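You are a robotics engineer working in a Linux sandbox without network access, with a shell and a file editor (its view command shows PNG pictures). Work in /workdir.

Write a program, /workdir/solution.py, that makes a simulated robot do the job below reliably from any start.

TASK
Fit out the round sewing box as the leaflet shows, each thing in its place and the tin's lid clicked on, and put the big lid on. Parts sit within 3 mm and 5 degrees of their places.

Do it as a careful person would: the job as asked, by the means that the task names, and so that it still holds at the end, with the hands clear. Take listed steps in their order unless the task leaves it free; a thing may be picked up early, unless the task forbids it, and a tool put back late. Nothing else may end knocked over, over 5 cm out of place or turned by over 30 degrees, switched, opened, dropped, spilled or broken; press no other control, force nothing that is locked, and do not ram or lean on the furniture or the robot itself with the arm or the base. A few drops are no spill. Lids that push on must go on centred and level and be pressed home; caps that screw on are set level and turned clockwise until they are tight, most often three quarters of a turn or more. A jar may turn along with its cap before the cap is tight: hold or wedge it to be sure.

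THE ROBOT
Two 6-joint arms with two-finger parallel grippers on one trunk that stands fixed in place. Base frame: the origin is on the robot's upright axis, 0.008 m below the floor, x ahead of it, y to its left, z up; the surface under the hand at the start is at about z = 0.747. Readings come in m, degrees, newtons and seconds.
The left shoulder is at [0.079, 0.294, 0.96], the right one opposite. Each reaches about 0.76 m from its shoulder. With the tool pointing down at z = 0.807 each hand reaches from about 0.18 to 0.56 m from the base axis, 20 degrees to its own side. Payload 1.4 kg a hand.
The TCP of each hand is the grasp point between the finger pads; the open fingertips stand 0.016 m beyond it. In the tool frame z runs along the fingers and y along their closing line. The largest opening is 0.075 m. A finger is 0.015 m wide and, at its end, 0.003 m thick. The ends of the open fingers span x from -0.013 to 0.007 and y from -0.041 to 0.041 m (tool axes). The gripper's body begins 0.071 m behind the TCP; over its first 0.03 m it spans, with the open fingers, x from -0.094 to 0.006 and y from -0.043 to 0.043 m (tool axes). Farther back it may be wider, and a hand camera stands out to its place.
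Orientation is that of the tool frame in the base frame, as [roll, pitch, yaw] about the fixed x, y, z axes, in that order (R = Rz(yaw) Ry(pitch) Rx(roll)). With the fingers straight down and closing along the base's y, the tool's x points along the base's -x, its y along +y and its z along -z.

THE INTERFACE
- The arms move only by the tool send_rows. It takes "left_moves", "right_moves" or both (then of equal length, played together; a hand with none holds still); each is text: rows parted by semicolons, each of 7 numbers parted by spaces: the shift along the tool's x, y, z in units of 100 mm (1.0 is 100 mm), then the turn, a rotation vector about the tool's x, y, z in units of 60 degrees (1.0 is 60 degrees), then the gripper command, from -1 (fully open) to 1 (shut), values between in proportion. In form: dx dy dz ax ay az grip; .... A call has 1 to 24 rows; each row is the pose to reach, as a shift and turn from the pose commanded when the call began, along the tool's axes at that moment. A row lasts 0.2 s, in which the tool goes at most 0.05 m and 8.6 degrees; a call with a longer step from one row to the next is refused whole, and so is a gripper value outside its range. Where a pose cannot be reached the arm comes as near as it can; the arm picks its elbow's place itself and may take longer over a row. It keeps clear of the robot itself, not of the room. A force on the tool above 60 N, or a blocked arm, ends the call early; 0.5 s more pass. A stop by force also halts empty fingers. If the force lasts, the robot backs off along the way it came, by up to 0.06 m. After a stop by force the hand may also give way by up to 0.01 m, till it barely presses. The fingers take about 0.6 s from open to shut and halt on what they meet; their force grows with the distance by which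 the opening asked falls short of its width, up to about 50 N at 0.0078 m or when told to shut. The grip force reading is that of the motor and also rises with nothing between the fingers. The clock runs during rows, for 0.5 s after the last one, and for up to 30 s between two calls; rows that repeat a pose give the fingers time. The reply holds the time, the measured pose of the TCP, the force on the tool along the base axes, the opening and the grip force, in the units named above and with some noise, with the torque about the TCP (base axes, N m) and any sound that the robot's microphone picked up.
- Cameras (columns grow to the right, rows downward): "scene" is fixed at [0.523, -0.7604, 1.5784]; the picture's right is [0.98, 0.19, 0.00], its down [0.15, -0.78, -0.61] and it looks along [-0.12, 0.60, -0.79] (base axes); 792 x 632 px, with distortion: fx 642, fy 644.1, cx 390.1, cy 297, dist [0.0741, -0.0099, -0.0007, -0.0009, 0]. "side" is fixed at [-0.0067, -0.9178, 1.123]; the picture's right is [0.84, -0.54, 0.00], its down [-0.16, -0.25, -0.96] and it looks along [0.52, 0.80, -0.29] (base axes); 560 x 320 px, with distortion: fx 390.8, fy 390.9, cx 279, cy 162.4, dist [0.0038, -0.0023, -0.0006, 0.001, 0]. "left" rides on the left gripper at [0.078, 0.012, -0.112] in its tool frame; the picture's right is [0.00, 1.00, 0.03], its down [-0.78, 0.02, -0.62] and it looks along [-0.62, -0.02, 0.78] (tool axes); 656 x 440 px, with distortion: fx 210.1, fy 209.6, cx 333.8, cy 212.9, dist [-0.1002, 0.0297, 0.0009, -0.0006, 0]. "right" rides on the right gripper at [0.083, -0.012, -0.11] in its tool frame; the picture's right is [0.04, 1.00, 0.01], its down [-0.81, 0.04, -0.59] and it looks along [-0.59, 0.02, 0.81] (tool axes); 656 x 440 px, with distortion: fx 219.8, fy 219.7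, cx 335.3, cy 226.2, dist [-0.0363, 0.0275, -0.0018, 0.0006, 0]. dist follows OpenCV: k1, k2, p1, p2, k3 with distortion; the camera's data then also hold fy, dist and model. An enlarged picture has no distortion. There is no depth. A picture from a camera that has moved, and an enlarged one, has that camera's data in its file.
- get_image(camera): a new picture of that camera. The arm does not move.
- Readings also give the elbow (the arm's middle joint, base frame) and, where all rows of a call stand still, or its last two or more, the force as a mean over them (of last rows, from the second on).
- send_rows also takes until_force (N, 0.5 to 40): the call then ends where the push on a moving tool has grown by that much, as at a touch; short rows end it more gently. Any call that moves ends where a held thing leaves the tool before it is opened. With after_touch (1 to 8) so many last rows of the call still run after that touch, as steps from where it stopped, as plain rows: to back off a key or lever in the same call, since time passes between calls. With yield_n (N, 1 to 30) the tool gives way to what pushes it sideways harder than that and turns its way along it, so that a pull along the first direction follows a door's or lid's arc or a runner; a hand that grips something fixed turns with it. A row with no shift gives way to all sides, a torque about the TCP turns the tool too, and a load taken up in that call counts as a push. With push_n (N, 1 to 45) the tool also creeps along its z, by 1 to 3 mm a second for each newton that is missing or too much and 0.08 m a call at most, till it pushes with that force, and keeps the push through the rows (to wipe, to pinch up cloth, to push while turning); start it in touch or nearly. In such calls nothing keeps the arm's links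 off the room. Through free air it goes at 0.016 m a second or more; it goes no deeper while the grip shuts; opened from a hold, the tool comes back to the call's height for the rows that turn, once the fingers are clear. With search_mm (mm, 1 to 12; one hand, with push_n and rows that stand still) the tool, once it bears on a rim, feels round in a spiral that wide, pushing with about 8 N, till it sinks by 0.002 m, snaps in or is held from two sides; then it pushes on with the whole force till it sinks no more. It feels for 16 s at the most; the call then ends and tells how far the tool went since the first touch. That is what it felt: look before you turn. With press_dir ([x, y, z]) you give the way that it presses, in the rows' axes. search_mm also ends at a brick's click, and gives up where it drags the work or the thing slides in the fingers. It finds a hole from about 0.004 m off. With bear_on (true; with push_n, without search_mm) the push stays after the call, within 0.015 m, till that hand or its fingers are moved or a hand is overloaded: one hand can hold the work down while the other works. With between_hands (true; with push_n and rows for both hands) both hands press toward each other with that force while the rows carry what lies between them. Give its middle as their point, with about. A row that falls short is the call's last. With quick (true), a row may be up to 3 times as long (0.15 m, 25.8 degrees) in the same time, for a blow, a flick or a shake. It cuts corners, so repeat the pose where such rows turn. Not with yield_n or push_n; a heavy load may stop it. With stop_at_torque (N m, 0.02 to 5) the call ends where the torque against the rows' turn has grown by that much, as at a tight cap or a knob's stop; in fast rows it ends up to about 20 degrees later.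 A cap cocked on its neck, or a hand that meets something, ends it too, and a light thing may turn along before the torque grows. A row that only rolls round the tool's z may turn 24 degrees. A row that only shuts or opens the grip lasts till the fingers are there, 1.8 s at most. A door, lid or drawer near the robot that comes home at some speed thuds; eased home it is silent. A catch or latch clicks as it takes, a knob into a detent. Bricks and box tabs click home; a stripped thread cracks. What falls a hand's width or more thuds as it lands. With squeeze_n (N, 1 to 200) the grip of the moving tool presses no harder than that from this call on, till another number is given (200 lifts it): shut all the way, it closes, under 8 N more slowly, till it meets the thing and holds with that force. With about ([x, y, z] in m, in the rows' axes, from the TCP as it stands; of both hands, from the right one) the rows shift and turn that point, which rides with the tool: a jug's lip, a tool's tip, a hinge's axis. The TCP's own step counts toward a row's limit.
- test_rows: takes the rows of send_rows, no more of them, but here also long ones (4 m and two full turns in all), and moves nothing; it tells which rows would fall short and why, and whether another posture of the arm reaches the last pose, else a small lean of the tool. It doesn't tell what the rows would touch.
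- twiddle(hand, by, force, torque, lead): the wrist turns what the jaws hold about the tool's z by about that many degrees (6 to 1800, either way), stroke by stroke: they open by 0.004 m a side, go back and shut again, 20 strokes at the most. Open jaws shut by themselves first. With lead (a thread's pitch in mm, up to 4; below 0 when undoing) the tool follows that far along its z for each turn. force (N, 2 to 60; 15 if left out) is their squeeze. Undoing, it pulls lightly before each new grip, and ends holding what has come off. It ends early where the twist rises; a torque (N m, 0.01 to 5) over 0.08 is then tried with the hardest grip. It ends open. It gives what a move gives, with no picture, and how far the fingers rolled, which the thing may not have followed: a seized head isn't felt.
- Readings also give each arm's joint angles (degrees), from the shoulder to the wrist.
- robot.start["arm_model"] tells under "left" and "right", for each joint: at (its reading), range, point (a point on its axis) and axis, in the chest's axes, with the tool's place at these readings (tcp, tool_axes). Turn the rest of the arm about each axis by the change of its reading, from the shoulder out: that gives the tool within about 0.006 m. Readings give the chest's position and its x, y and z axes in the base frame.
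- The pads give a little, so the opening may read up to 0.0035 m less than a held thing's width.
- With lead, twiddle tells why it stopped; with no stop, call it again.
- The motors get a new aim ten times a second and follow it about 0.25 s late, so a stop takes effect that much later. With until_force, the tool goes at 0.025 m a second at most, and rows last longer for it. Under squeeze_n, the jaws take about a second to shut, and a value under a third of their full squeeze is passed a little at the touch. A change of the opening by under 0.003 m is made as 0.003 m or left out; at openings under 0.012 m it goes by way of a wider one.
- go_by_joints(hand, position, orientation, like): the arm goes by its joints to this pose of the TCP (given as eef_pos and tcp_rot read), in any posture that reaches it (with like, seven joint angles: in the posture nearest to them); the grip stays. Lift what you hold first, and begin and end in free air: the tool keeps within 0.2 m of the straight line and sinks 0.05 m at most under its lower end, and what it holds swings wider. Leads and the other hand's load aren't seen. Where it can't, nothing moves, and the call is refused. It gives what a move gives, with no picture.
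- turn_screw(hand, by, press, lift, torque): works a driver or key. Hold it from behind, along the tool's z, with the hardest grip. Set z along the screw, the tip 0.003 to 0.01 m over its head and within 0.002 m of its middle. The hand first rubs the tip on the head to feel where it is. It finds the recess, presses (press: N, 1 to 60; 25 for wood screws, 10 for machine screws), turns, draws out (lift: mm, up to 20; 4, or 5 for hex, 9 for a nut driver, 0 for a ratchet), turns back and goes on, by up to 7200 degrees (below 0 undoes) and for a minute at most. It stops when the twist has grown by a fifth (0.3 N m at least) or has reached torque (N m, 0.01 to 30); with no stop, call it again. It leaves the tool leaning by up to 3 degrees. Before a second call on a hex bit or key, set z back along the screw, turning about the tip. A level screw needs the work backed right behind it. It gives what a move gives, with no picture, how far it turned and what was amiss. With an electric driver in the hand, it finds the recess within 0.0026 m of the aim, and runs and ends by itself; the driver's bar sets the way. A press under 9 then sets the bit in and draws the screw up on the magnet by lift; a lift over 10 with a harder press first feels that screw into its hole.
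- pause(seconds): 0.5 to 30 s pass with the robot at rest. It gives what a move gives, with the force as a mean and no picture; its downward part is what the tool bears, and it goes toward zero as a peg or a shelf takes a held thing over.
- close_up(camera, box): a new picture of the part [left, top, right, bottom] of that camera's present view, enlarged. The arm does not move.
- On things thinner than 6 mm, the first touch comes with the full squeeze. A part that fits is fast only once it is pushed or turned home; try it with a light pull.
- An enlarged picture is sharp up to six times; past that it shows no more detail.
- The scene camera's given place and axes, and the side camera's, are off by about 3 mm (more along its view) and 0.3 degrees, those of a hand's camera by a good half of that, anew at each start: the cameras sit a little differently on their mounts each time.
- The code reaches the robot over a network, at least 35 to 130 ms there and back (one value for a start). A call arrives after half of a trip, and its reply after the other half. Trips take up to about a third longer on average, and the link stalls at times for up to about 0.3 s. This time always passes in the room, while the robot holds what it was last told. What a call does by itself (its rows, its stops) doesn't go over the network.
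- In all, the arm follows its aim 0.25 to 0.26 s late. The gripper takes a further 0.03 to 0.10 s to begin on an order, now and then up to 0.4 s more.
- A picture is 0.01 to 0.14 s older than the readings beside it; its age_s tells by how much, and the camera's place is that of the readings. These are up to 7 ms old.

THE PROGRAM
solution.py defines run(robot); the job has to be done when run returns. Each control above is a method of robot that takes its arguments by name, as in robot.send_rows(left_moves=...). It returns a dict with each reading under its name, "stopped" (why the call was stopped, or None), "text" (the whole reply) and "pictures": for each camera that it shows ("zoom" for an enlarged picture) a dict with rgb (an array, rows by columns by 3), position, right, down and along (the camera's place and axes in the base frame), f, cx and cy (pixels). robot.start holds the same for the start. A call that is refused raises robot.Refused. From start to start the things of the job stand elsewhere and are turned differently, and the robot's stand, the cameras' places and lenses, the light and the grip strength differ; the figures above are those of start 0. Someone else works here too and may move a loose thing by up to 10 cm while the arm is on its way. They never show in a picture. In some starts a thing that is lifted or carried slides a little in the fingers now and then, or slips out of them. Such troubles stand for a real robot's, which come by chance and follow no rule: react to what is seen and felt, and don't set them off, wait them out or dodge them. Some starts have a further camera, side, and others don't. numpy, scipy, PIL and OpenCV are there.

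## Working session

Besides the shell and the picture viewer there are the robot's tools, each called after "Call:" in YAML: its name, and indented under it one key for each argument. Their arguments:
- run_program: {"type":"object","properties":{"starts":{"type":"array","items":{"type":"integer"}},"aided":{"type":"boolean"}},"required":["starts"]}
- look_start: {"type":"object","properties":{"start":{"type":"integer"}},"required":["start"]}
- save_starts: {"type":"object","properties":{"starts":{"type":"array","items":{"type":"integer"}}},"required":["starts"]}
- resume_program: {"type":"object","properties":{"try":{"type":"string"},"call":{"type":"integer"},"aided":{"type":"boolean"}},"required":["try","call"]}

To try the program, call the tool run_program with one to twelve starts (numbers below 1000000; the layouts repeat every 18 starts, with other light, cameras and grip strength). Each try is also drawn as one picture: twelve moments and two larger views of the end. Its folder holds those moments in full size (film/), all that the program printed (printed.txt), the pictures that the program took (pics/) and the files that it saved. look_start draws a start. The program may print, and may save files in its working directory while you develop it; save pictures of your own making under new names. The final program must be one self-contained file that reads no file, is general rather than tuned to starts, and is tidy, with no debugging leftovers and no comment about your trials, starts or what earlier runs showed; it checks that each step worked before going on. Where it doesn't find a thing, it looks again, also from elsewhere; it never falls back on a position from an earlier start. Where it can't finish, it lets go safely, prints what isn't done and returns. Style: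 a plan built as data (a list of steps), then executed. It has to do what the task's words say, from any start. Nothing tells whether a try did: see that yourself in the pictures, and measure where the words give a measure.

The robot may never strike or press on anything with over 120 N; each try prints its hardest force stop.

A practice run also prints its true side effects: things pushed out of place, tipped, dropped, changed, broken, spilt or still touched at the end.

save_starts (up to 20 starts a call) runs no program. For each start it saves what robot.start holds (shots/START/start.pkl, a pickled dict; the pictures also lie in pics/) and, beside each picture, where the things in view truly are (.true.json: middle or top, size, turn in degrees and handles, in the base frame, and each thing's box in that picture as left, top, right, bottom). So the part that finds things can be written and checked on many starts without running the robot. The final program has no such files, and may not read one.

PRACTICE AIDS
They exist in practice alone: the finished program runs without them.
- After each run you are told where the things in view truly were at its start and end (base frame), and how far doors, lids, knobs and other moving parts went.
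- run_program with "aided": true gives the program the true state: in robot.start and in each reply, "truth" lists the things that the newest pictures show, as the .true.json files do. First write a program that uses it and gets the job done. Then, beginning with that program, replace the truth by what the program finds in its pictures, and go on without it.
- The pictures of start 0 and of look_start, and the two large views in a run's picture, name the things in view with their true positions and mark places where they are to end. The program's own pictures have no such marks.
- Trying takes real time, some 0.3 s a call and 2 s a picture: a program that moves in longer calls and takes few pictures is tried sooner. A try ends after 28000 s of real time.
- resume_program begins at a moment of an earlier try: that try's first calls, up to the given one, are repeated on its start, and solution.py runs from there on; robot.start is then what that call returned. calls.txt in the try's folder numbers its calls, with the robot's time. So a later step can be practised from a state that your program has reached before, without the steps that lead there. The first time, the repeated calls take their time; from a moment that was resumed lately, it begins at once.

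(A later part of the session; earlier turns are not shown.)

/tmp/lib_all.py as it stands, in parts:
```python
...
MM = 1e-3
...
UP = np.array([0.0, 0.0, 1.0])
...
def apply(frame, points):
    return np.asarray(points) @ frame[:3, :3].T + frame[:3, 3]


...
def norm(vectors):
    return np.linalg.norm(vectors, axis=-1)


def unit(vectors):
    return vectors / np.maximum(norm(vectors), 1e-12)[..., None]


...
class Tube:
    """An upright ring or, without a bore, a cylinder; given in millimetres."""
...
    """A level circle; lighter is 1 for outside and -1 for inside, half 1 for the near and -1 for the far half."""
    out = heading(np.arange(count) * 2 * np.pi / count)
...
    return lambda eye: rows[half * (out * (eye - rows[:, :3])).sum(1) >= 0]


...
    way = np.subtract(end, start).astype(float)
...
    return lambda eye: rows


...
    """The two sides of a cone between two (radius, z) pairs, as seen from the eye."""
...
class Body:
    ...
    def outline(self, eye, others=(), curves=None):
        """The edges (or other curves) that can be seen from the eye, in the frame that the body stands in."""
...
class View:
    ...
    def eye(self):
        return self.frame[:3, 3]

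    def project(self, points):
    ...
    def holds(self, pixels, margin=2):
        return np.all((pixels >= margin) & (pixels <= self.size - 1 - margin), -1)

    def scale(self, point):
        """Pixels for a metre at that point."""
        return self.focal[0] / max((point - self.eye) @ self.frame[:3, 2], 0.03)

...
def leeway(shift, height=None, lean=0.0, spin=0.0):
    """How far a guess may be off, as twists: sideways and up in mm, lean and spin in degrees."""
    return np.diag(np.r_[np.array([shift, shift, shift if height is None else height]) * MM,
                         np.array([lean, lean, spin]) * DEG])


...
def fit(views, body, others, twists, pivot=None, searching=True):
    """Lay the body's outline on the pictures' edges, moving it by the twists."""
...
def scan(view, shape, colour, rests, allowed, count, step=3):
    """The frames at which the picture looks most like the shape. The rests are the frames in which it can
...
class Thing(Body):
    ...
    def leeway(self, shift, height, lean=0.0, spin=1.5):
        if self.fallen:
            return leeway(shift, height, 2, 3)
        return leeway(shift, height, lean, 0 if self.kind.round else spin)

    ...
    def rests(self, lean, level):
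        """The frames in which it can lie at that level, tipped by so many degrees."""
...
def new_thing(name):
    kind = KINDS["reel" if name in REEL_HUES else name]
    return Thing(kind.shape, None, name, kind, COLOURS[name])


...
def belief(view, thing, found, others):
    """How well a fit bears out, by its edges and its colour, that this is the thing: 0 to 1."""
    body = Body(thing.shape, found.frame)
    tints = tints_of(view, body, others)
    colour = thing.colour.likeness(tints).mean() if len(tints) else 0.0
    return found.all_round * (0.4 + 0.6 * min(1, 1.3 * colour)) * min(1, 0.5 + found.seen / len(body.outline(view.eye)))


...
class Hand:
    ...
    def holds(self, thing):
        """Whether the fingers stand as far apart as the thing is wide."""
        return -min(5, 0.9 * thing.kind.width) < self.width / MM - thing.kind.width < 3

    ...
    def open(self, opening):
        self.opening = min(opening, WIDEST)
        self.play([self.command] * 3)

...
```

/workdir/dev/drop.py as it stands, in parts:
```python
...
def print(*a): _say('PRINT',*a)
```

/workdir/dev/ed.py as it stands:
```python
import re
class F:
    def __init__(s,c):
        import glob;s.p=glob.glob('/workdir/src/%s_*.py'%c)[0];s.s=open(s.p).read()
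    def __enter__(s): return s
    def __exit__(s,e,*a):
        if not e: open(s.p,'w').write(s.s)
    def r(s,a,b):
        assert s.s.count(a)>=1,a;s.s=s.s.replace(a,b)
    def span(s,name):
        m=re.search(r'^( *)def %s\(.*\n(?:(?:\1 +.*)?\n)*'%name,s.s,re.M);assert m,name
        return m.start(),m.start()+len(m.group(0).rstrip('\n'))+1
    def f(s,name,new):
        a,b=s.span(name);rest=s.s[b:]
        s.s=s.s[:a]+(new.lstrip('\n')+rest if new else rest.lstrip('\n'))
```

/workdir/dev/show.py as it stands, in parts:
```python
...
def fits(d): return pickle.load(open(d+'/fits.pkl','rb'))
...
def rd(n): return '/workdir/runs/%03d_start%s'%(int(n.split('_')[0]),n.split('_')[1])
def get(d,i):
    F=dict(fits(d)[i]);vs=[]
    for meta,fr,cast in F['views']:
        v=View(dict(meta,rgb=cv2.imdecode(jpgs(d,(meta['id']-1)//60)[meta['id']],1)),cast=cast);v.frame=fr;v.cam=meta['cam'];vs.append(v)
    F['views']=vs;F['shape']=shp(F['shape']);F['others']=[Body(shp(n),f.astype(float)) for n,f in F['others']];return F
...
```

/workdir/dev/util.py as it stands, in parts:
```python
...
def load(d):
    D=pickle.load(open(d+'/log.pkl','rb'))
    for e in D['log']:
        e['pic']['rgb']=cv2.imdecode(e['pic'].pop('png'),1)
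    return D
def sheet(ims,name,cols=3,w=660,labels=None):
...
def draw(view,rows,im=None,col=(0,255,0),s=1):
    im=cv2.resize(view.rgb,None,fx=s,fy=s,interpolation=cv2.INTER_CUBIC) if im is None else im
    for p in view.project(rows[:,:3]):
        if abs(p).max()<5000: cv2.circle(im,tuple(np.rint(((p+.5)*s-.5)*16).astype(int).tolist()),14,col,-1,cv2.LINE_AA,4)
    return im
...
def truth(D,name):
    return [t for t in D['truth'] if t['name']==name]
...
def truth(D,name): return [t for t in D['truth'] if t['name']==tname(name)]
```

```bash
cd /workdir && ./py - <<'E'
from show import *
print(pickle.load(open('/workdir/shots/0/truth.pkl','rb'))[8])
ims=[];lab=[]
for n,p in(('14_0',(3,159,8)),('14_12',(11,135,8))):
    d=rd(n);seen=set();FF=fits(d);box=[o[1] for o in FF[0]['others'] if o[0]=='BOX'][0].astype(float);P=apply(box,np.array(p)*MM);k=0;sc=0
    for i,f in enumerate(FF):
        if f['shape']=='THIMBLE' and f['who']=='spot' and i>400 and f['views'][0][0]['id'] not in seen:
            seen.add(f['views'][0][0]['id']);meta,fr,_=f['views'][0]
            if meta['cam']=='scene':
                if sc: continue
                sc=1
            v=get(d,i)['views'][0];px=v.project(P);r=v.scale(P)*.03
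            if v.holds(px,r) and k<5:
                k+=1;ims.append(cv2.getRectSubPix(v.rgb,(int(2.8*r),int(2*r)),tuple(px)));lab.append('%s %d %s'%(n,i,meta['cam']))
    while len(ims)%5: ims.append(ims[0]*0);lab.append('')
sheet(ims,'a',5,340,lab)
E
```

```text
{'name': 'thimble', 'centre': [0.302, 0.112, 0.77], 'size': [0.018, 0.017, 0.022], 'yaw': 111.0, 'tilt': 0, 'foot_top_z': [0.759, 0.781], 'box': [259, 76, 275, 93]}
```

View /workdir/v/a.png

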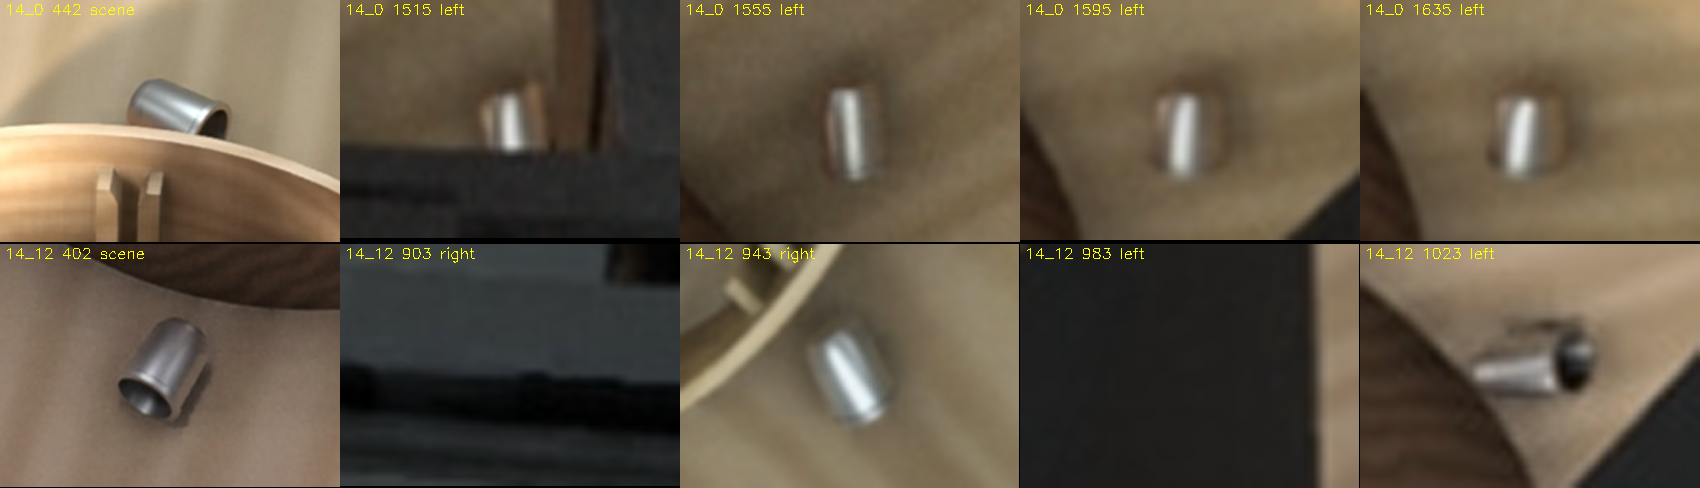

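```bash
cd /workdir && ./py - <<'E'
from ed import F
with F('b') as e:
    e.r('''def dome(''','''def from_above(edge):
    """An edge that shows only from well above."""
    return lambda eye: edge(eye)[:None if eye[2] > 0.28 * norm(eye) else 0]


def dome(''')
with F('c') as e:
    e.r("""                [circle(9.2, 2.2, 30, lighter=-1), circle(8.55, 2.7, 20, lighter=1), circle(9, 0, 12),
                 flanks((8.5, 3), (7.8, 17.5), 8), circle(5.95, 21.6, 30)],
                [circle(3, 21.6, 12), circle(8.2, 10, 8), circle(8, 0, 4)])
""","""                [*map(from_above, (circle(9.2, 2.2, 30, lighter=-1), circle(8.55, 2.7, 20, lighter=1))),
                 circle(9, 0, 20), circle(7.6, 0, 24, lighter=1), flanks((8.5, 3), (7.8, 17.5), 8),
                 flanks((7.8, 17.5), (5.95, 21.6), 2), circle(5.95, 21.6, 30)],
                [circle(3, 21.6, 12), facing(8.4, 4, 17, 6), circle(5, 0, 4)])
""")
    e.r("[Tube(9, 0, 2), Tube(7.6, 0, 17), Tube(5.8, 0, 21.6)]","[Tube(9, 0, 2), Tube(7.6, 0, 18), Tube(6.7, 0, 20), Tube(5.8, 0, 21.6)]")
with F('b') as e:
    e.r('''def from_above(''','''def facing(radius, foot, top, count):
    """The line up a cylinder that faces the eye."""
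    def seen_from(eye):
        out = radius * unit(eye * [1, 1, 0])
        return line(out + UP * foot, out + UP * top, count)(eye)
    return seen_from


def from_above(''')
E
cat > dev/t2.py <<'E'
from show import *
import time
ims=[];lab=[]
for n,p,ii in(('14_0',(3,159,8),(442,1555,1595)),('14_12',(11,135,8),(402,943,1023))):
    d=rd(n);FF=fits(d);box=[o[1] for o in FF[0]['others'] if o[0]=='BOX'][0].astype(float);P=apply(box,np.array(p)*MM)
    for i in ii:
        F=get(d,i);v=F['views'][0];th=new_thing('thimble');res=[]
        for lean in (93,0,180,60):
            frs=scan(v,th.shape,th.colour,th.rests(lean,box[2,3]),lambda q:norm((q-P)[:,:2])<.03,3)
            fs=[fit([v],Body(th.shape,f),F['others'],leeway(2,1,0,4*(lean>0)),Body(th.shape,f).middle) for f in frs]
            res.append(max([(belief(v,th,f,F['others']),k,f) for k,f in enumerate(fs)]))
        print(n,i,[(round(x,2),round(f.all_round,2),k) for x,k,f in res])
        f=res[0][2];px=v.project(P);r=v.scale(P)*.02;s=100/r
        im=draw(v,Body(th.shape,f.frame).outline(v.eye,F['others']),s=s)
        ims.append(cv2.getRectSubPix(im,(280,200),tuple(px*s)));lab.append(str(i))
sheet(ims,'a',6,280,lab)
E
./py t2.py | sed 's/np.float64//g'
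```

```text
14_0 442 [((0.79), (0.79), 0), ((0.53), (0.58), 0), ((0.31), (0.33), 0), ((0.53), (0.53), 0)]
14_0 1555 [((0.5), (0.5), 1), ((0.47), (0.47), 0), ((0.38), (0.39), 0), ((0.46), (0.48), 1)]
14_0 1595 [((0.52), (0.65), 1), ((0.46), (0.49), 0), ((0.45), (0.5), 0), ((0.58), (0.59), 0)]
14_12 402 [((0.71), (0.71), 0), ((0.38), (0.38), 0), ((0.41), (0.42), 0), ((0.5), (0.5), 1)]
14_12 943 [((0.51), (0.51), 1), ((0.47), (0.47), 1), ((0.35), (0.39), 0), ((0.5), (0.52), 0)]
14_12 1023 [((0.69), (0.69), 0), ((0.53), (0.53), 0), ((0.6), (0.6), 0), ((0.65), (0.65), 1)]
```

View /workdir/v/a.png

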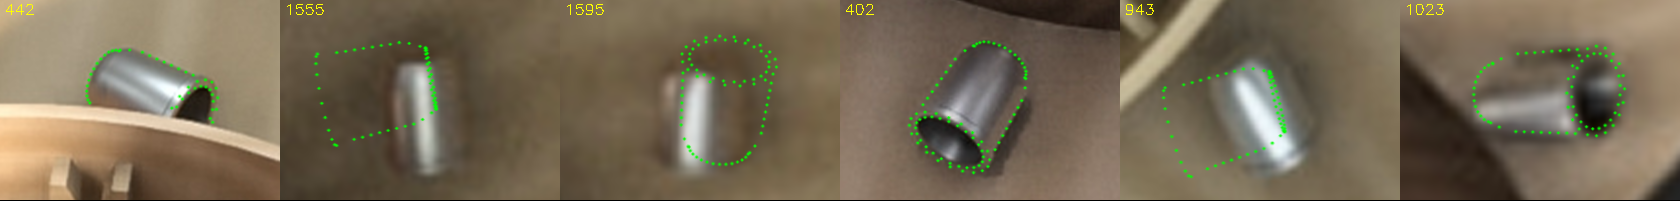

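```bash
cd /workdir && ls && wc -l src/*.py && cat build.sh
```

```text
build.sh
dev
ev.sh
pics
py
runs
shots
sm.sh
solution.py
src
start0
tr.sh
v
  131 src/a_geom.py
  406 src/b_vision.py
  143 src/c_shapes.py
  108 src/d_chain.py
  110 src/e_things.py
  227 src/f_hand.py
  364 src/g_bench.py
  179 src/h_plan.py
  273 src/i_job.py
 1941 total
#!/bin/bash
# ./build.sh final | ./build.sh 'python expr on plan p'
cd /workdir; cat src/*.py > solution.py
if [ "$1" != final ]; then cat dev/hook.py >> solution.py; echo "_EDIT=lambda p:${1:-p}" >> solution.py; [ -n "$2" ] && cat $2 >> solution.py; fi
python -c "import ast;ast.parse(open('solution.py').read())"
```

```bash
cd /workdir && cat src/a_geom.py src/b_vision.py
```

```text
import functools
import itertools
from dataclasses import dataclass, field

import cv2
import numpy as np
from scipy.linalg import block_diag
from scipy.ndimage import gaussian_filter1d
from scipy.optimize import linear_sum_assignment
from scipy.spatial import ConvexHull
from scipy.spatial.transform import Rotation

MM = 1e-3
DEG = np.pi / 180
UP = np.array([0.0, 0.0, 1.0])


# ---------------------------------------------------------------- geometry

def turn(vector):
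    return Rotation.from_rotvec(vector).as_matrix()


def turn_of(matrix):
    return Rotation.from_matrix(matrix).as_rotvec()


def pose(place=(0, 0, 0), axes=np.eye(3)):
    frame = np.eye(4)
    frame[:3, :3], frame[:3, 3] = axes, place
    return frame


def upright(place, yaw=0.0):
    return pose(place, turn(UP * yaw))


def tipped(lean, radius):
    """The frame of a round thing that has tipped toward x over the edge of its foot."""
    return twisted(np.eye(4), np.array([0, 0, 0, 0, lean, 0]), np.array([radius * np.sign(lean), 0, 0]))


def yaw_of(frame):
    return np.arctan2(frame[1, 0], frame[0, 0])


def tilt_of(frame):
    return np.arccos(np.clip(frame[2, 2], -1, 1))


def inverse(frame):
    return pose(-frame[:3, :3].T @ frame[:3, 3], frame[:3, :3].T)


def apply(frame, points):
    return np.asarray(points) @ frame[:3, :3].T + frame[:3, 3]


def shifted(frame, shift):
    return pose(shift) @ frame


def twisted(frame, twist, pivot=None):
    """The frame, turned by twist[3:] about the pivot and shifted by twist[:3]."""
    pivot = frame[:3, 3] if pivot is None else pivot
    axes = turn(twist[3:])
    return pose(pivot - axes @ pivot + twist[:3], axes) @ frame


def twist_between(start, end):
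    return np.r_[end[:3, 3] - start[:3, 3], turn_of(end[:3, :3] @ start[:3, :3].T)]


def norm(vectors):
    return np.linalg.norm(vectors, axis=-1)


def unit(vectors):
    return vectors / np.maximum(norm(vectors), 1e-12)[..., None]


def wrap(angle, period=2 * np.pi):
    return (angle + period / 2) % period - period / 2


def heading(angle):
    return np.stack([np.cos(angle), np.sin(angle), np.zeros_like(angle)], -1)


class Tube:
    """An upright ring or, without a bore, a cylinder; given in millimetres."""

    def __init__(self, radius, foot, top, bore=0.0, at=(0, 0)):
        self.radius, self.foot, self.top, self.bore = (v * MM for v in (radius, foot, top, bore))
        self.at = np.array(at) * MM

    def distance(self, points):
        out = norm(points[..., :2] - self.at)
        across = np.maximum(out - self.radius, self.bore - out if self.bore else -1)
        along = np.maximum(points[..., 2] - self.top, self.foot - points[..., 2])
        return np.where((across > 0) & (along > 0), np.hypot(across, along), np.maximum(across, along))

    def hides(self, points, eye, margin):
        ray = eye - points
        ends = np.array([self.foot - margin, self.top + margin]) - points[:, 2:]
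        ends = np.sort(ends / np.where(ray[:, 2:] == 0, 1e-9, ray[:, 2:]), 1).clip(0, 1)
        start, way = points[:, :2] - self.at, ray[:, :2]
        nearest = np.clip(-(start * way).sum(1) / ((way * way).sum(1) + 1e-12), *ends.T)
        out = norm(start[:, None] + np.c_[nearest, ends][..., None] * way[:, None])
        return (ends[:, 1] > ends[:, 0]) & (out[:, 0] < self.radius + margin) & (out.max(1) > self.bore - margin)


class Hull:
    """The convex body round some corners; given in millimetres."""

    def __init__(self, corners):
        planes = ConvexHull(np.array(list(corners), float) * MM).equations
        self.planes = np.unique(planes.round(7), axis=0)

    def distance(self, points):
        return (points @ self.planes[:, :3].T + self.planes[:, 3]).max(-1)

    def hides(self, points, eye, margin):
        gap = points @ self.planes[:, :3].T + self.planes[:, 3] - margin
        rate = (eye - points) @ self.planes[:, :3].T
        cross = -gap / np.where(rate == 0, 1e-12, rate)
        return np.where(rate < 0, cross, 0).max(1).clip(0) < np.where(rate >= 0, cross, 1).min(1).clip(None, 1)


def block(xs, ys, zs):
    return Hull(itertools.product(xs, ys, zs))


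# ---------------------------------------------------------------- outlines
# An outline is a table with a row for each sample of an edge: its place (3), the edge's
# direction (3) and the way to its lighter side (3, zero where either may be).

def samples(places, directions, lighter=(0, 0, 0)):
    return np.hstack(np.broadcast_arrays(np.asarray(places) * MM, directions, np.asarray(lighter, float)))


def circle(radius, z, count, at=(0, 0), lighter=0, half=0):
    """A level circle; lighter is 1 for outside and -1 for inside, half 1 for the near and -1 for the far half."""
    out = heading(np.arange(count) * 2 * np.pi / count)
    rows = samples(out * radius + [*at, z], np.cross(UP, out), out * lighter)
    return lambda eye: rows[half * (out * (eye - rows[:, :3])).sum(1) >= 0]


def line(start, end, count, lighter=(0, 0, 0)):
    way = np.subtract(end, start).astype(float)
    rows = samples(start + np.outer((np.arange(count) + 0.5) / count, way), unit(way), lighter)
    return lambda eye: rows


def flanks(low, high, count, at=(0, 0)):
    """The two sides of a cone between two (radius, z) pairs, as seen from the eye."""
    radius, z = (low + np.outer((np.arange(count) + 0.5) / count, np.subtract(high, low))).T
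    slope = (high[0] - low[0]) / (high[1] - low[1])

    def seen_from(eye):
        away = eye / MM - [*at, low[1]]
        cosine = (low[0] + slope * away[2]) / max(norm(away[:2]), 1e-6)
        if abs(cosine) > 0.9:
            return np.empty((0, 9))
        outs = heading(np.arctan2(away[1], away[0]) + np.array([-1, 1]) * np.arccos(cosine))
        return np.vstack([samples(np.outer(radius, out) + np.outer(z, UP) + [*at, 0],
                                  unit(out * slope + UP)) for out in outs])
    return seen_from


def facing(radius, foot, top, count):
    """The line up a cylinder that faces the eye."""
    def seen_from(eye):
        out = radius * unit(eye * [1, 1, 0])
        return line(out + UP * foot, out + UP * top, count)(eye)
    return seen_from


def from_above(edge):
    """An edge that shows only from well above."""
    return lambda eye: edge(eye)[:None if eye[2] > 0.28 * norm(eye) else 0]


def dome(radius, foot, top, count):
    """The horizon of half an ellipsoid."""
    size, middle = np.array([radius, radius, top - foot]), UP * foot
    ring = heading(np.arange(count) * 2 * np.pi / count)

    def seen_from(eye):
        away = (eye / MM - middle) / size
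        axis, near = unit(away), 1 / max(norm(away), 1.01)
        side = unit(np.cross(UP, axis))
        out = ring @ [side, np.cross(axis, side), axis]
        places = axis * near + out * np.sqrt(1 - near ** 2)
        return samples(places * size + middle, unit(np.cross(axis, out) * size))[places[:, 2] > 0]
    return seen_from


@dataclass(eq=False)
class Shape:
    radius: float
    height: float
    solids: list
    edges: list = field(default_factory=list)
    patches: list = field(default_factory=list)

    def skin(self):
        return np.vstack([edge(np.array([1.0, 0, 0.3]))[:, :3] for edge in self.edges])


@dataclass(eq=False)
class Body:
    shape: Shape
    frame: np.ndarray

    @property
    def middle(self):
        return apply(self.frame, UP * self.shape.height / 2)

    @property
    def extent(self):
        return np.hypot(self.shape.radius, self.shape.height / 2)

    @property
    def lowest(self):
        return apply(self.frame, self.shape.skin)[:, 2].min()

    def may_hide(self, other, eye):
        ray, here = other.middle - eye, self.middle - eye
        return norm(here - ray * np.clip(here @ ray / (ray @ ray), 0, 1)) < self.extent + other.extent

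    def distance(self, points, limit=1.0):
        """How far the points are from the body, up to the limit."""
        local = apply(inverse(self.frame), points)
        near = (local[..., 2] < self.shape.height + limit) & (norm(local[..., :2]) < self.shape.radius + limit)
        distances = np.full(near.shape, float(limit))
        if near.any():
            distances[near] = np.min([solid.distance(local[near]) for solid in self.shape.solids], 0).clip(None, limit)
        return distances

    def hides(self, points, eye, margin):
        back = inverse(self.frame)
        points, eye = apply(back, points), apply(back, eye)
        return np.any([solid.hides(points, eye, margin) for solid in self.shape.solids], 0)

    def outline(self, eye, others=(), curves=None):
        """The edges (or other curves) that can be seen from the eye, in the frame that the body stands in."""
        local_eye = apply(inverse(self.frame), eye)
        rows = np.vstack([curve(local_eye) for curve in curves or self.shape.edges])
        axes = self.frame[:3, :3].T
        rows = np.c_[apply(self.frame, rows[:, :3]), rows[:, 3:6] @ axes, rows[:, 6:] @ axes]
        rows = rows[~self.hides(rows[:, :3], eye, -0.15 * MM)]
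        for other in others:
            if other is not self and other.may_hide(self, eye):
                rows = rows[~other.hides(rows[:, :3], eye, 0.5 * MM)]
        return rows


# ---------------------------------------------------------------- pictures

class View:
    """A picture with its camera."""

    BINS = 16

    def __init__(self, picture, correction=np.eye(4), cast=0.0):
        self.rgb = np.asarray(picture["rgb"])
        self.size = np.array(self.rgb.shape[1::-1])
        self.focal = np.array([picture["f"], picture.get("fy", picture["f"])])
        self.centre = np.array([picture["cx"], picture["cy"]])
        self.lens = np.array(picture.get("dist", np.zeros(5)))
        axes = np.array([picture[key] for key in ("right", "down", "along")]).T
        self.frame = correction @ pose(picture["position"], turn(turn_of(axes)))
        self.tones = np.log(cv2.GaussianBlur(self.rgb.astype(np.float32), (0, 0), 0.8) + 12)
        self.cast, self.maps, self.spreads = cast, None, {}

    @property
    def eye(self):
        return self.frame[:3, 3]

    def project(self, points):
        local = (points - self.eye) @ self.frame[:3, :3]
        x, y = np.moveaxis(local[..., :2] / np.maximum(local[..., 2:], 1e-3), -1, 0).clip(-4, 4)
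        k1, k2, p1, p2, k3 = self.lens
        r = np.minimum(x * x + y * y, 4.5)
        gain = 1 + r * (k1 + r * (k2 + r * k3))
        bent = [x * gain + 2 * p1 * x * y + p2 * (r + 2 * x * x), y * gain + p1 * (r + 2 * y * y) + 2 * p2 * x * y]
        return np.stack(bent, -1) * self.focal + self.centre

    def on_level(self, pixels, z):
        """Where the rays through these pixels come down to that height."""
        lens = np.array([[self.focal[0], 0, self.centre[0]], [0, self.focal[1], self.centre[1]], [0, 0, 1]])
        flat = cv2.undistortPoints(pixels.astype(float)[:, None], lens, self.lens)[:, 0]
        rays = np.c_[flat, np.ones(len(flat))] @ self.frame[:3, :3].T
        return self.eye + rays * (min(z - self.eye[2], -0.01) / np.minimum(rays[:, 2:], -1e-3))

    def holds(self, pixels, margin=2):
        return np.all((pixels >= margin) & (pixels <= self.size - 1 - margin), -1)

    def scale(self, point):
        """Pixels for a metre at that point."""
        return self.focal[0] / max((point - self.eye) @ self.frame[:3, 2], 0.03)

    def read(self, image, pixels):
        flat = pixels.reshape(-1, 2).astype(np.float32)
        grid = np.resize(flat, (len(flat) // 1024 + 1, 1024, 2))
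        values = cv2.remap(image, grid, None, cv2.INTER_LINEAR, borderMode=cv2.BORDER_REPLICATE)
        return values.reshape(-1, *image.shape[2:])[:len(flat)].reshape(pixels.shape[:-1] + image.shape[2:])

    def trace(self, rows):
        """Pixels of an outline, their normals (toward the lighter side) and whether that side is known."""
        places = rows[..., :3]
        pixels = self.project(places)
        normals = unit(self.project(places + 1e-4 * rows[..., 3:6]) - pixels)[..., ::-1] * [1, -1]
        side = (normals * (self.project(places + 1e-4 * rows[..., 6:]) - pixels)).sum(-1)
        return pixels, np.where(side[..., None] < 0, -normals, normals), side != 0

    def edge_maps(self):
        """How much each pixel looks like an edge: for each direction with a lighter side, then without."""
        if self.maps is None:
            smooth = cv2.GaussianBlur(self.tones, (0, 0), 0.8)
            gx, gy = (cv2.Sobel(smooth, cv2.CV_32F, 1 - k, k) / 8 for k in (0, 1))
            maps = np.empty((self.BINS * 3 // 2, *gx.shape[:2]), np.uint8)
            for k, (c, s, _) in enumerate(heading(np.arange(self.BINS // 2) * 2 * np.pi / self.BINS).astype("f")):
                across, along = c * gx + s * gy, c * gy - s * gx
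                either = 255 * saturate(np.maximum(contrast(across) - contrast(along), 0))
                rising = across @ np.ones(3, np.float32) > 0
                maps[k], maps[k + self.BINS // 2], maps[k + self.BINS] = either * rising, either * ~rising, either
            self.maps = maps
        return self.maps

    def spread_maps(self, reach):
        """The edge maps, forgiving by that many pixels, and the factor that they are shrunk by."""
        level = round(2 * np.log2(reach / 1.3))
        if level not in self.spreads:
            reach = 1.3 * 2 ** (level / 2)
            shrink = max(1, int(reach / 1.5))
            kernel = np.ones((2 * int(reach * 0.6) + 1,) * 2, np.uint8)
            small = [cv2.dilate(m, kernel)[::shrink, ::shrink] for m in self.edge_maps()]
            self.spreads[level] = np.array([cv2.GaussianBlur(m, (0, 0), 0.6 * reach / shrink) for m in small]), shrink
        return self.spreads[level]

    def support(self, spread, pixels, normals, sided):
        maps, shrink = spread
        bins = np.rint(np.arctan2(normals[..., 1], normals[..., 0]) * self.BINS / 2 / np.pi).astype(int)
        bins = np.where(sided, bins % self.BINS, self.BINS + bins % (self.BINS // 2))
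        cells = np.rint(pixels / shrink).astype(int).clip(0, np.array(maps.shape[:0:-1]) - 1)
        return np.where(self.holds(pixels), maps[bins, cells[..., 1], cells[..., 0]] / 255, 0.25)


def contrast(slopes):
    """The size of a change of tone, in which a change of hue counts more than one of light."""
    red, green, blue = np.moveaxis(slopes, -1, 0)
    return np.sqrt((red + green + blue) ** 2 / 9 + (red - green) ** 2 + (green - blue) ** 2 + (blue - red) ** 2)


def saturate(strength):
    return strength ** 2 / (strength ** 2 + 0.02 ** 2)


# ---------------------------------------------------------------- fitting shapes to pictures

@dataclass
class Fit:
    frame: np.ndarray
    score: float
    seen: int
    doubt: np.ndarray
    all_round: float = 0.0  # the score with all sides of the outline counting alike


def leeway(shift, height=None, lean=0.0, spin=0.0):
    """How far a guess may be off, as twists: sideways and up in mm, lean and spin in degrees."""
    return np.diag(np.r_[np.array([shift, shift, shift if height is None else height]) * MM,
                         np.array([lean, lean, spin]) * DEG])


def pixel_rates(view, places, pivot, twists):
    moves = twists[:, None, :3] + np.cross(twists[:, None, 3:], places - pivot)
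    return (view.project(places + 1e-3 * moves) - view.project(places)) * 1e3


def search(view, body, others, twists, pivot):
    """The amounts of the twists that best lay the body's outline on the picture's edges."""
    random = np.random.default_rng(0)
    amounts = np.zeros(len(twists))
    trials = random.normal(size=(2500, len(twists))) * 1.2
    reach = None
    while reach is None or reach > 1.3:
        rows = Body(body.shape, twisted(body.frame, amounts @ twists, pivot)).outline(view.eye, others)
        rows = rows[view.holds(view.project(rows[:, :3]))]
        if len(rows) < 8:
            break
        rows = rows[random.permutation(len(rows))[:260]]
        pixels, normals, sided = view.trace(rows)
        rates = pixel_rates(view, rows[:, :3], pivot, twists)
        across = (rates * normals).sum(-1)
        stiffness = across @ across.T / len(rows)
        reach = max(1.3, 0.22 * np.sqrt(np.trace(stiffness)) if reach is None else 0.55 * reach)
        spread = view.spread_maps(reach)
        jitter = np.linalg.cholesky(np.linalg.inv(stiffness / (0.7 * reach) ** 2 + 4 * np.eye(len(twists))))
        for _ in range(3):
            moved = pixels + np.tensordot(trials - amounts, rates, 1)
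            worth = view.support(spread, moved, normals, sided).mean(1)
            best = trials[np.argsort(0.003 * (trials ** 2).sum(1) - worth)[:40]]
            trials = np.vstack([best, best.repeat(14, 0) + random.normal(size=(560, len(twists))) @ jitter.T])
        amounts = best[0]
    return amounts


def edge_peaks(view, pixels, normals, sided, reach=7):
    """Offsets (pixels along the normals) and strengths of the edges near each sample."""
    steps = np.arange(-reach - 1, reach + 1.1, 0.5)
    along = normals[:, None, None, ::-1] * [1, -1] * np.linspace(-2, 2, 3)[:, None]
    profile = view.read(view.tones, (pixels[:, None] + normals[:, None] * steps[:, None])[:, :, None] + along).mean(2)
    slopes = gaussian_filter1d(np.exp(profile), 1.2, 1, order=1) * 2 / np.exp(profile).mean(1, keepdims=True)
    strength = np.where(sided[:, None] & (slopes.sum(-1) < 0), 0, contrast(slopes))
    before, here, after = strength[:, :-2], strength[:, 1:-1], strength[:, 2:]
    peak = (here > before) & (here >= after)
    offsets = steps[1:-1] + peak * 0.25 * (after - before) / np.maximum(2 * here - before - after, 1e-9)
    return offsets, peak * saturate(here)


def fit(views, body, others, twists, pivot=None, searching=True):
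    """Lay the body's outline on the pictures' edges, moving it by the twists."""
    pivot = body.frame[:3, 3] if pivot is None else pivot
    twists = twists[norm(twists) > 0]
    amounts = search(views[0], body, others, twists, pivot) if searching else np.zeros(len(twists))
    for blur in (2.0, 1.2, 0.8):
        placed = Body(body.shape, twisted(body.frame, amounts @ twists, pivot))
        parts = []
        for view in views:
            rows = placed.outline(view.eye, others)
            rows = rows[view.holds(view.project(rows[:, :3]), 4)]
            pixels, normals, sided = view.trace(rows)
            across = (pixel_rates(view, rows[:, :3], pivot, twists) * normals).sum(-1).T
            sides = np.angle((pixels - view.project(placed.middle)) @ [1, 1j]) // (45 * DEG)
            parts.append((across, *edge_peaks(view, pixels, normals, sided), sides))
        across, offsets, strengths, sides = (np.concatenate(column) for column in zip(*parts))
        if len(sides) < 8:
            return Fit(body.frame, 0.0, 0, twists.T @ twists)
        step = np.zeros_like(amounts)
        for _ in range(8):
            pull = strengths * np.exp(-0.5 * ((offsets - (across @ step)[:, None]) / blur) ** 2)
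            total = pull.sum(1)
            trust = total / (total + 0.25)
            stiffness = across.T * trust @ across + np.eye(len(twists))
            step = np.linalg.solve(stiffness, across.T * trust @ ((pull * offsets).sum(1) / (total + 1e-9)) - amounts)
        amounts = amounts + step
    found = (strengths * np.exp(-0.5 * ((offsets - (across @ step)[:, None]) / 1.2) ** 2)).max(1)
    crowding = np.maximum((sides[:, None] == sides).sum(1), 5)
    return Fit(twisted(body.frame, amounts @ twists, pivot), found.mean(), len(sides),
               twists.T @ np.linalg.inv(stiffness) @ twists, np.average(found, weights=1 / crowding))


def refit(views, body, others, twists, pivot=None):
    """Fit the body close to where it is thought to be, and farther off only if that fits clearly better."""
    best = fit(views, body, others, twists, pivot, searching=False)
    for wider, first in itertools.product((1.5, 5), range(len(views))):
        if 0 < best.score < (0.82 if wider < 2 else 0.72):
            found = fit(views[first:] + views[:first], body, others, wider * twists, pivot)
            if found.score > best.score + 0.02 * wider and found.seen > 0.6 * best.seen:
                best = found
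    return best


# ---------------------------------------------------------------- looking for things

CHROMA = np.array([[1, 0], [-0.5, 0.866], [-0.5, -0.866]], np.float32)


def colour_cast(view):
    """The tint that the camera and the light give to the room's greys."""
    tones = view.tones[::4, ::4].reshape(-1, 3)
    lit = tones.mean(1) >= np.percentile(tones.mean(1), 25)
    tints, cast = tones[lit] @ CHROMA, np.zeros(2)
    for _ in range(5):
        away = norm(tints - cast)
        cast = np.median(tints[away <= np.median(away)], 0)
    return cast


@dataclass
class Colour:
    hues: tuple
    saturations: tuple

    def likeness(self, tints):
        hue, saturation = np.degrees(np.arctan2(tints[..., 1], tints[..., 0])), norm(tints)
        aside = np.maximum(np.abs(wrap(hue - np.mean(self.hues), 360)) - np.ptp(self.hues) / 2, 0)
        nearest = saturation.clip(*self.saturations)
        return np.exp(-0.5 * ((aside * DEG * nearest) ** 2 + (saturation - nearest) ** 2) / 0.08 ** 2)


def tints_of(view, body, others):
    pixels = view.project(body.outline(view.eye, others, body.shape.patches)[:, :3])
    pixels = pixels[view.holds(pixels)]
    return view.read(view.tones, pixels) @ CHROMA - view.cast if len(pixels) else np.empty((0, 2))


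def scan(view, shape, colour, rests, allowed, count, step=3):
    """The frames at which the picture looks most like the shape. The rests are the frames in which it can
    lie, but for a level shift; allowed tells where its middle may be."""
    likeness = colour.likeness(view.tones @ CHROMA - view.cast).astype(np.float32) if colour else None
    nearby = cv2.dilate(likeness, np.ones((8 * step + 1,) * 2)) if colour else None
    spread, cell = view.spread_maps(0.9 * step), np.clip(view.focal[0] / 8, 24, 128)
    grid = np.mgrid[:view.size[0]:step, :view.size[1]:step].reshape(2, -1).T
    found = []
    for rest in rests:
        middle = Body(shape, rest).middle
        pixels = grid[nearby[grid[:, 1], grid[:, 0]] > 0.5] if colour else grid
        if len(pixels) == 0:
            break
        places = view.on_level(pixels, middle[2])
        keep = allowed(places)
        pixels, places = pixels[keep], places[keep]
        cells = pixels // cell @ [1, 1000]
        for inside in (np.flatnonzero(cells == number) for number in np.unique(cells)):
            body = Body(shape, shifted(rest, places[inside].mean(0) - middle))
            shifts = (pixels[inside] - view.project(body.middle))[:, None]
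            rows = body.outline(view.eye)
            if len(rows) < 8:
                continue
            outline, normals, sided = view.trace(rows[::len(rows) // 90 + 1])
            worth = view.support(spread, outline + shifts, normals, sided).mean(1)
            if colour:
                patches = view.project(body.outline(view.eye, (), shape.patches)[:, :3])
                worth *= 0.4 + 0.6 * view.read(likeness, patches + shifts).mean(1) if len(patches) else 0.7
            found += [(worth[k], shifted(rest, places[inside[k]] - middle)) for k in np.argsort(-worth)[:30:3]]
    chosen = []
    for _, frame in sorted(found, key=lambda entry: -entry[0]):
        if all(norm(twist_between(other, frame) * np.repeat([1, shape.radius], 3)) > 12 * MM for other in chosen):
            chosen.append(frame)
        if len(chosen) == count:
            break
    return chosen
```

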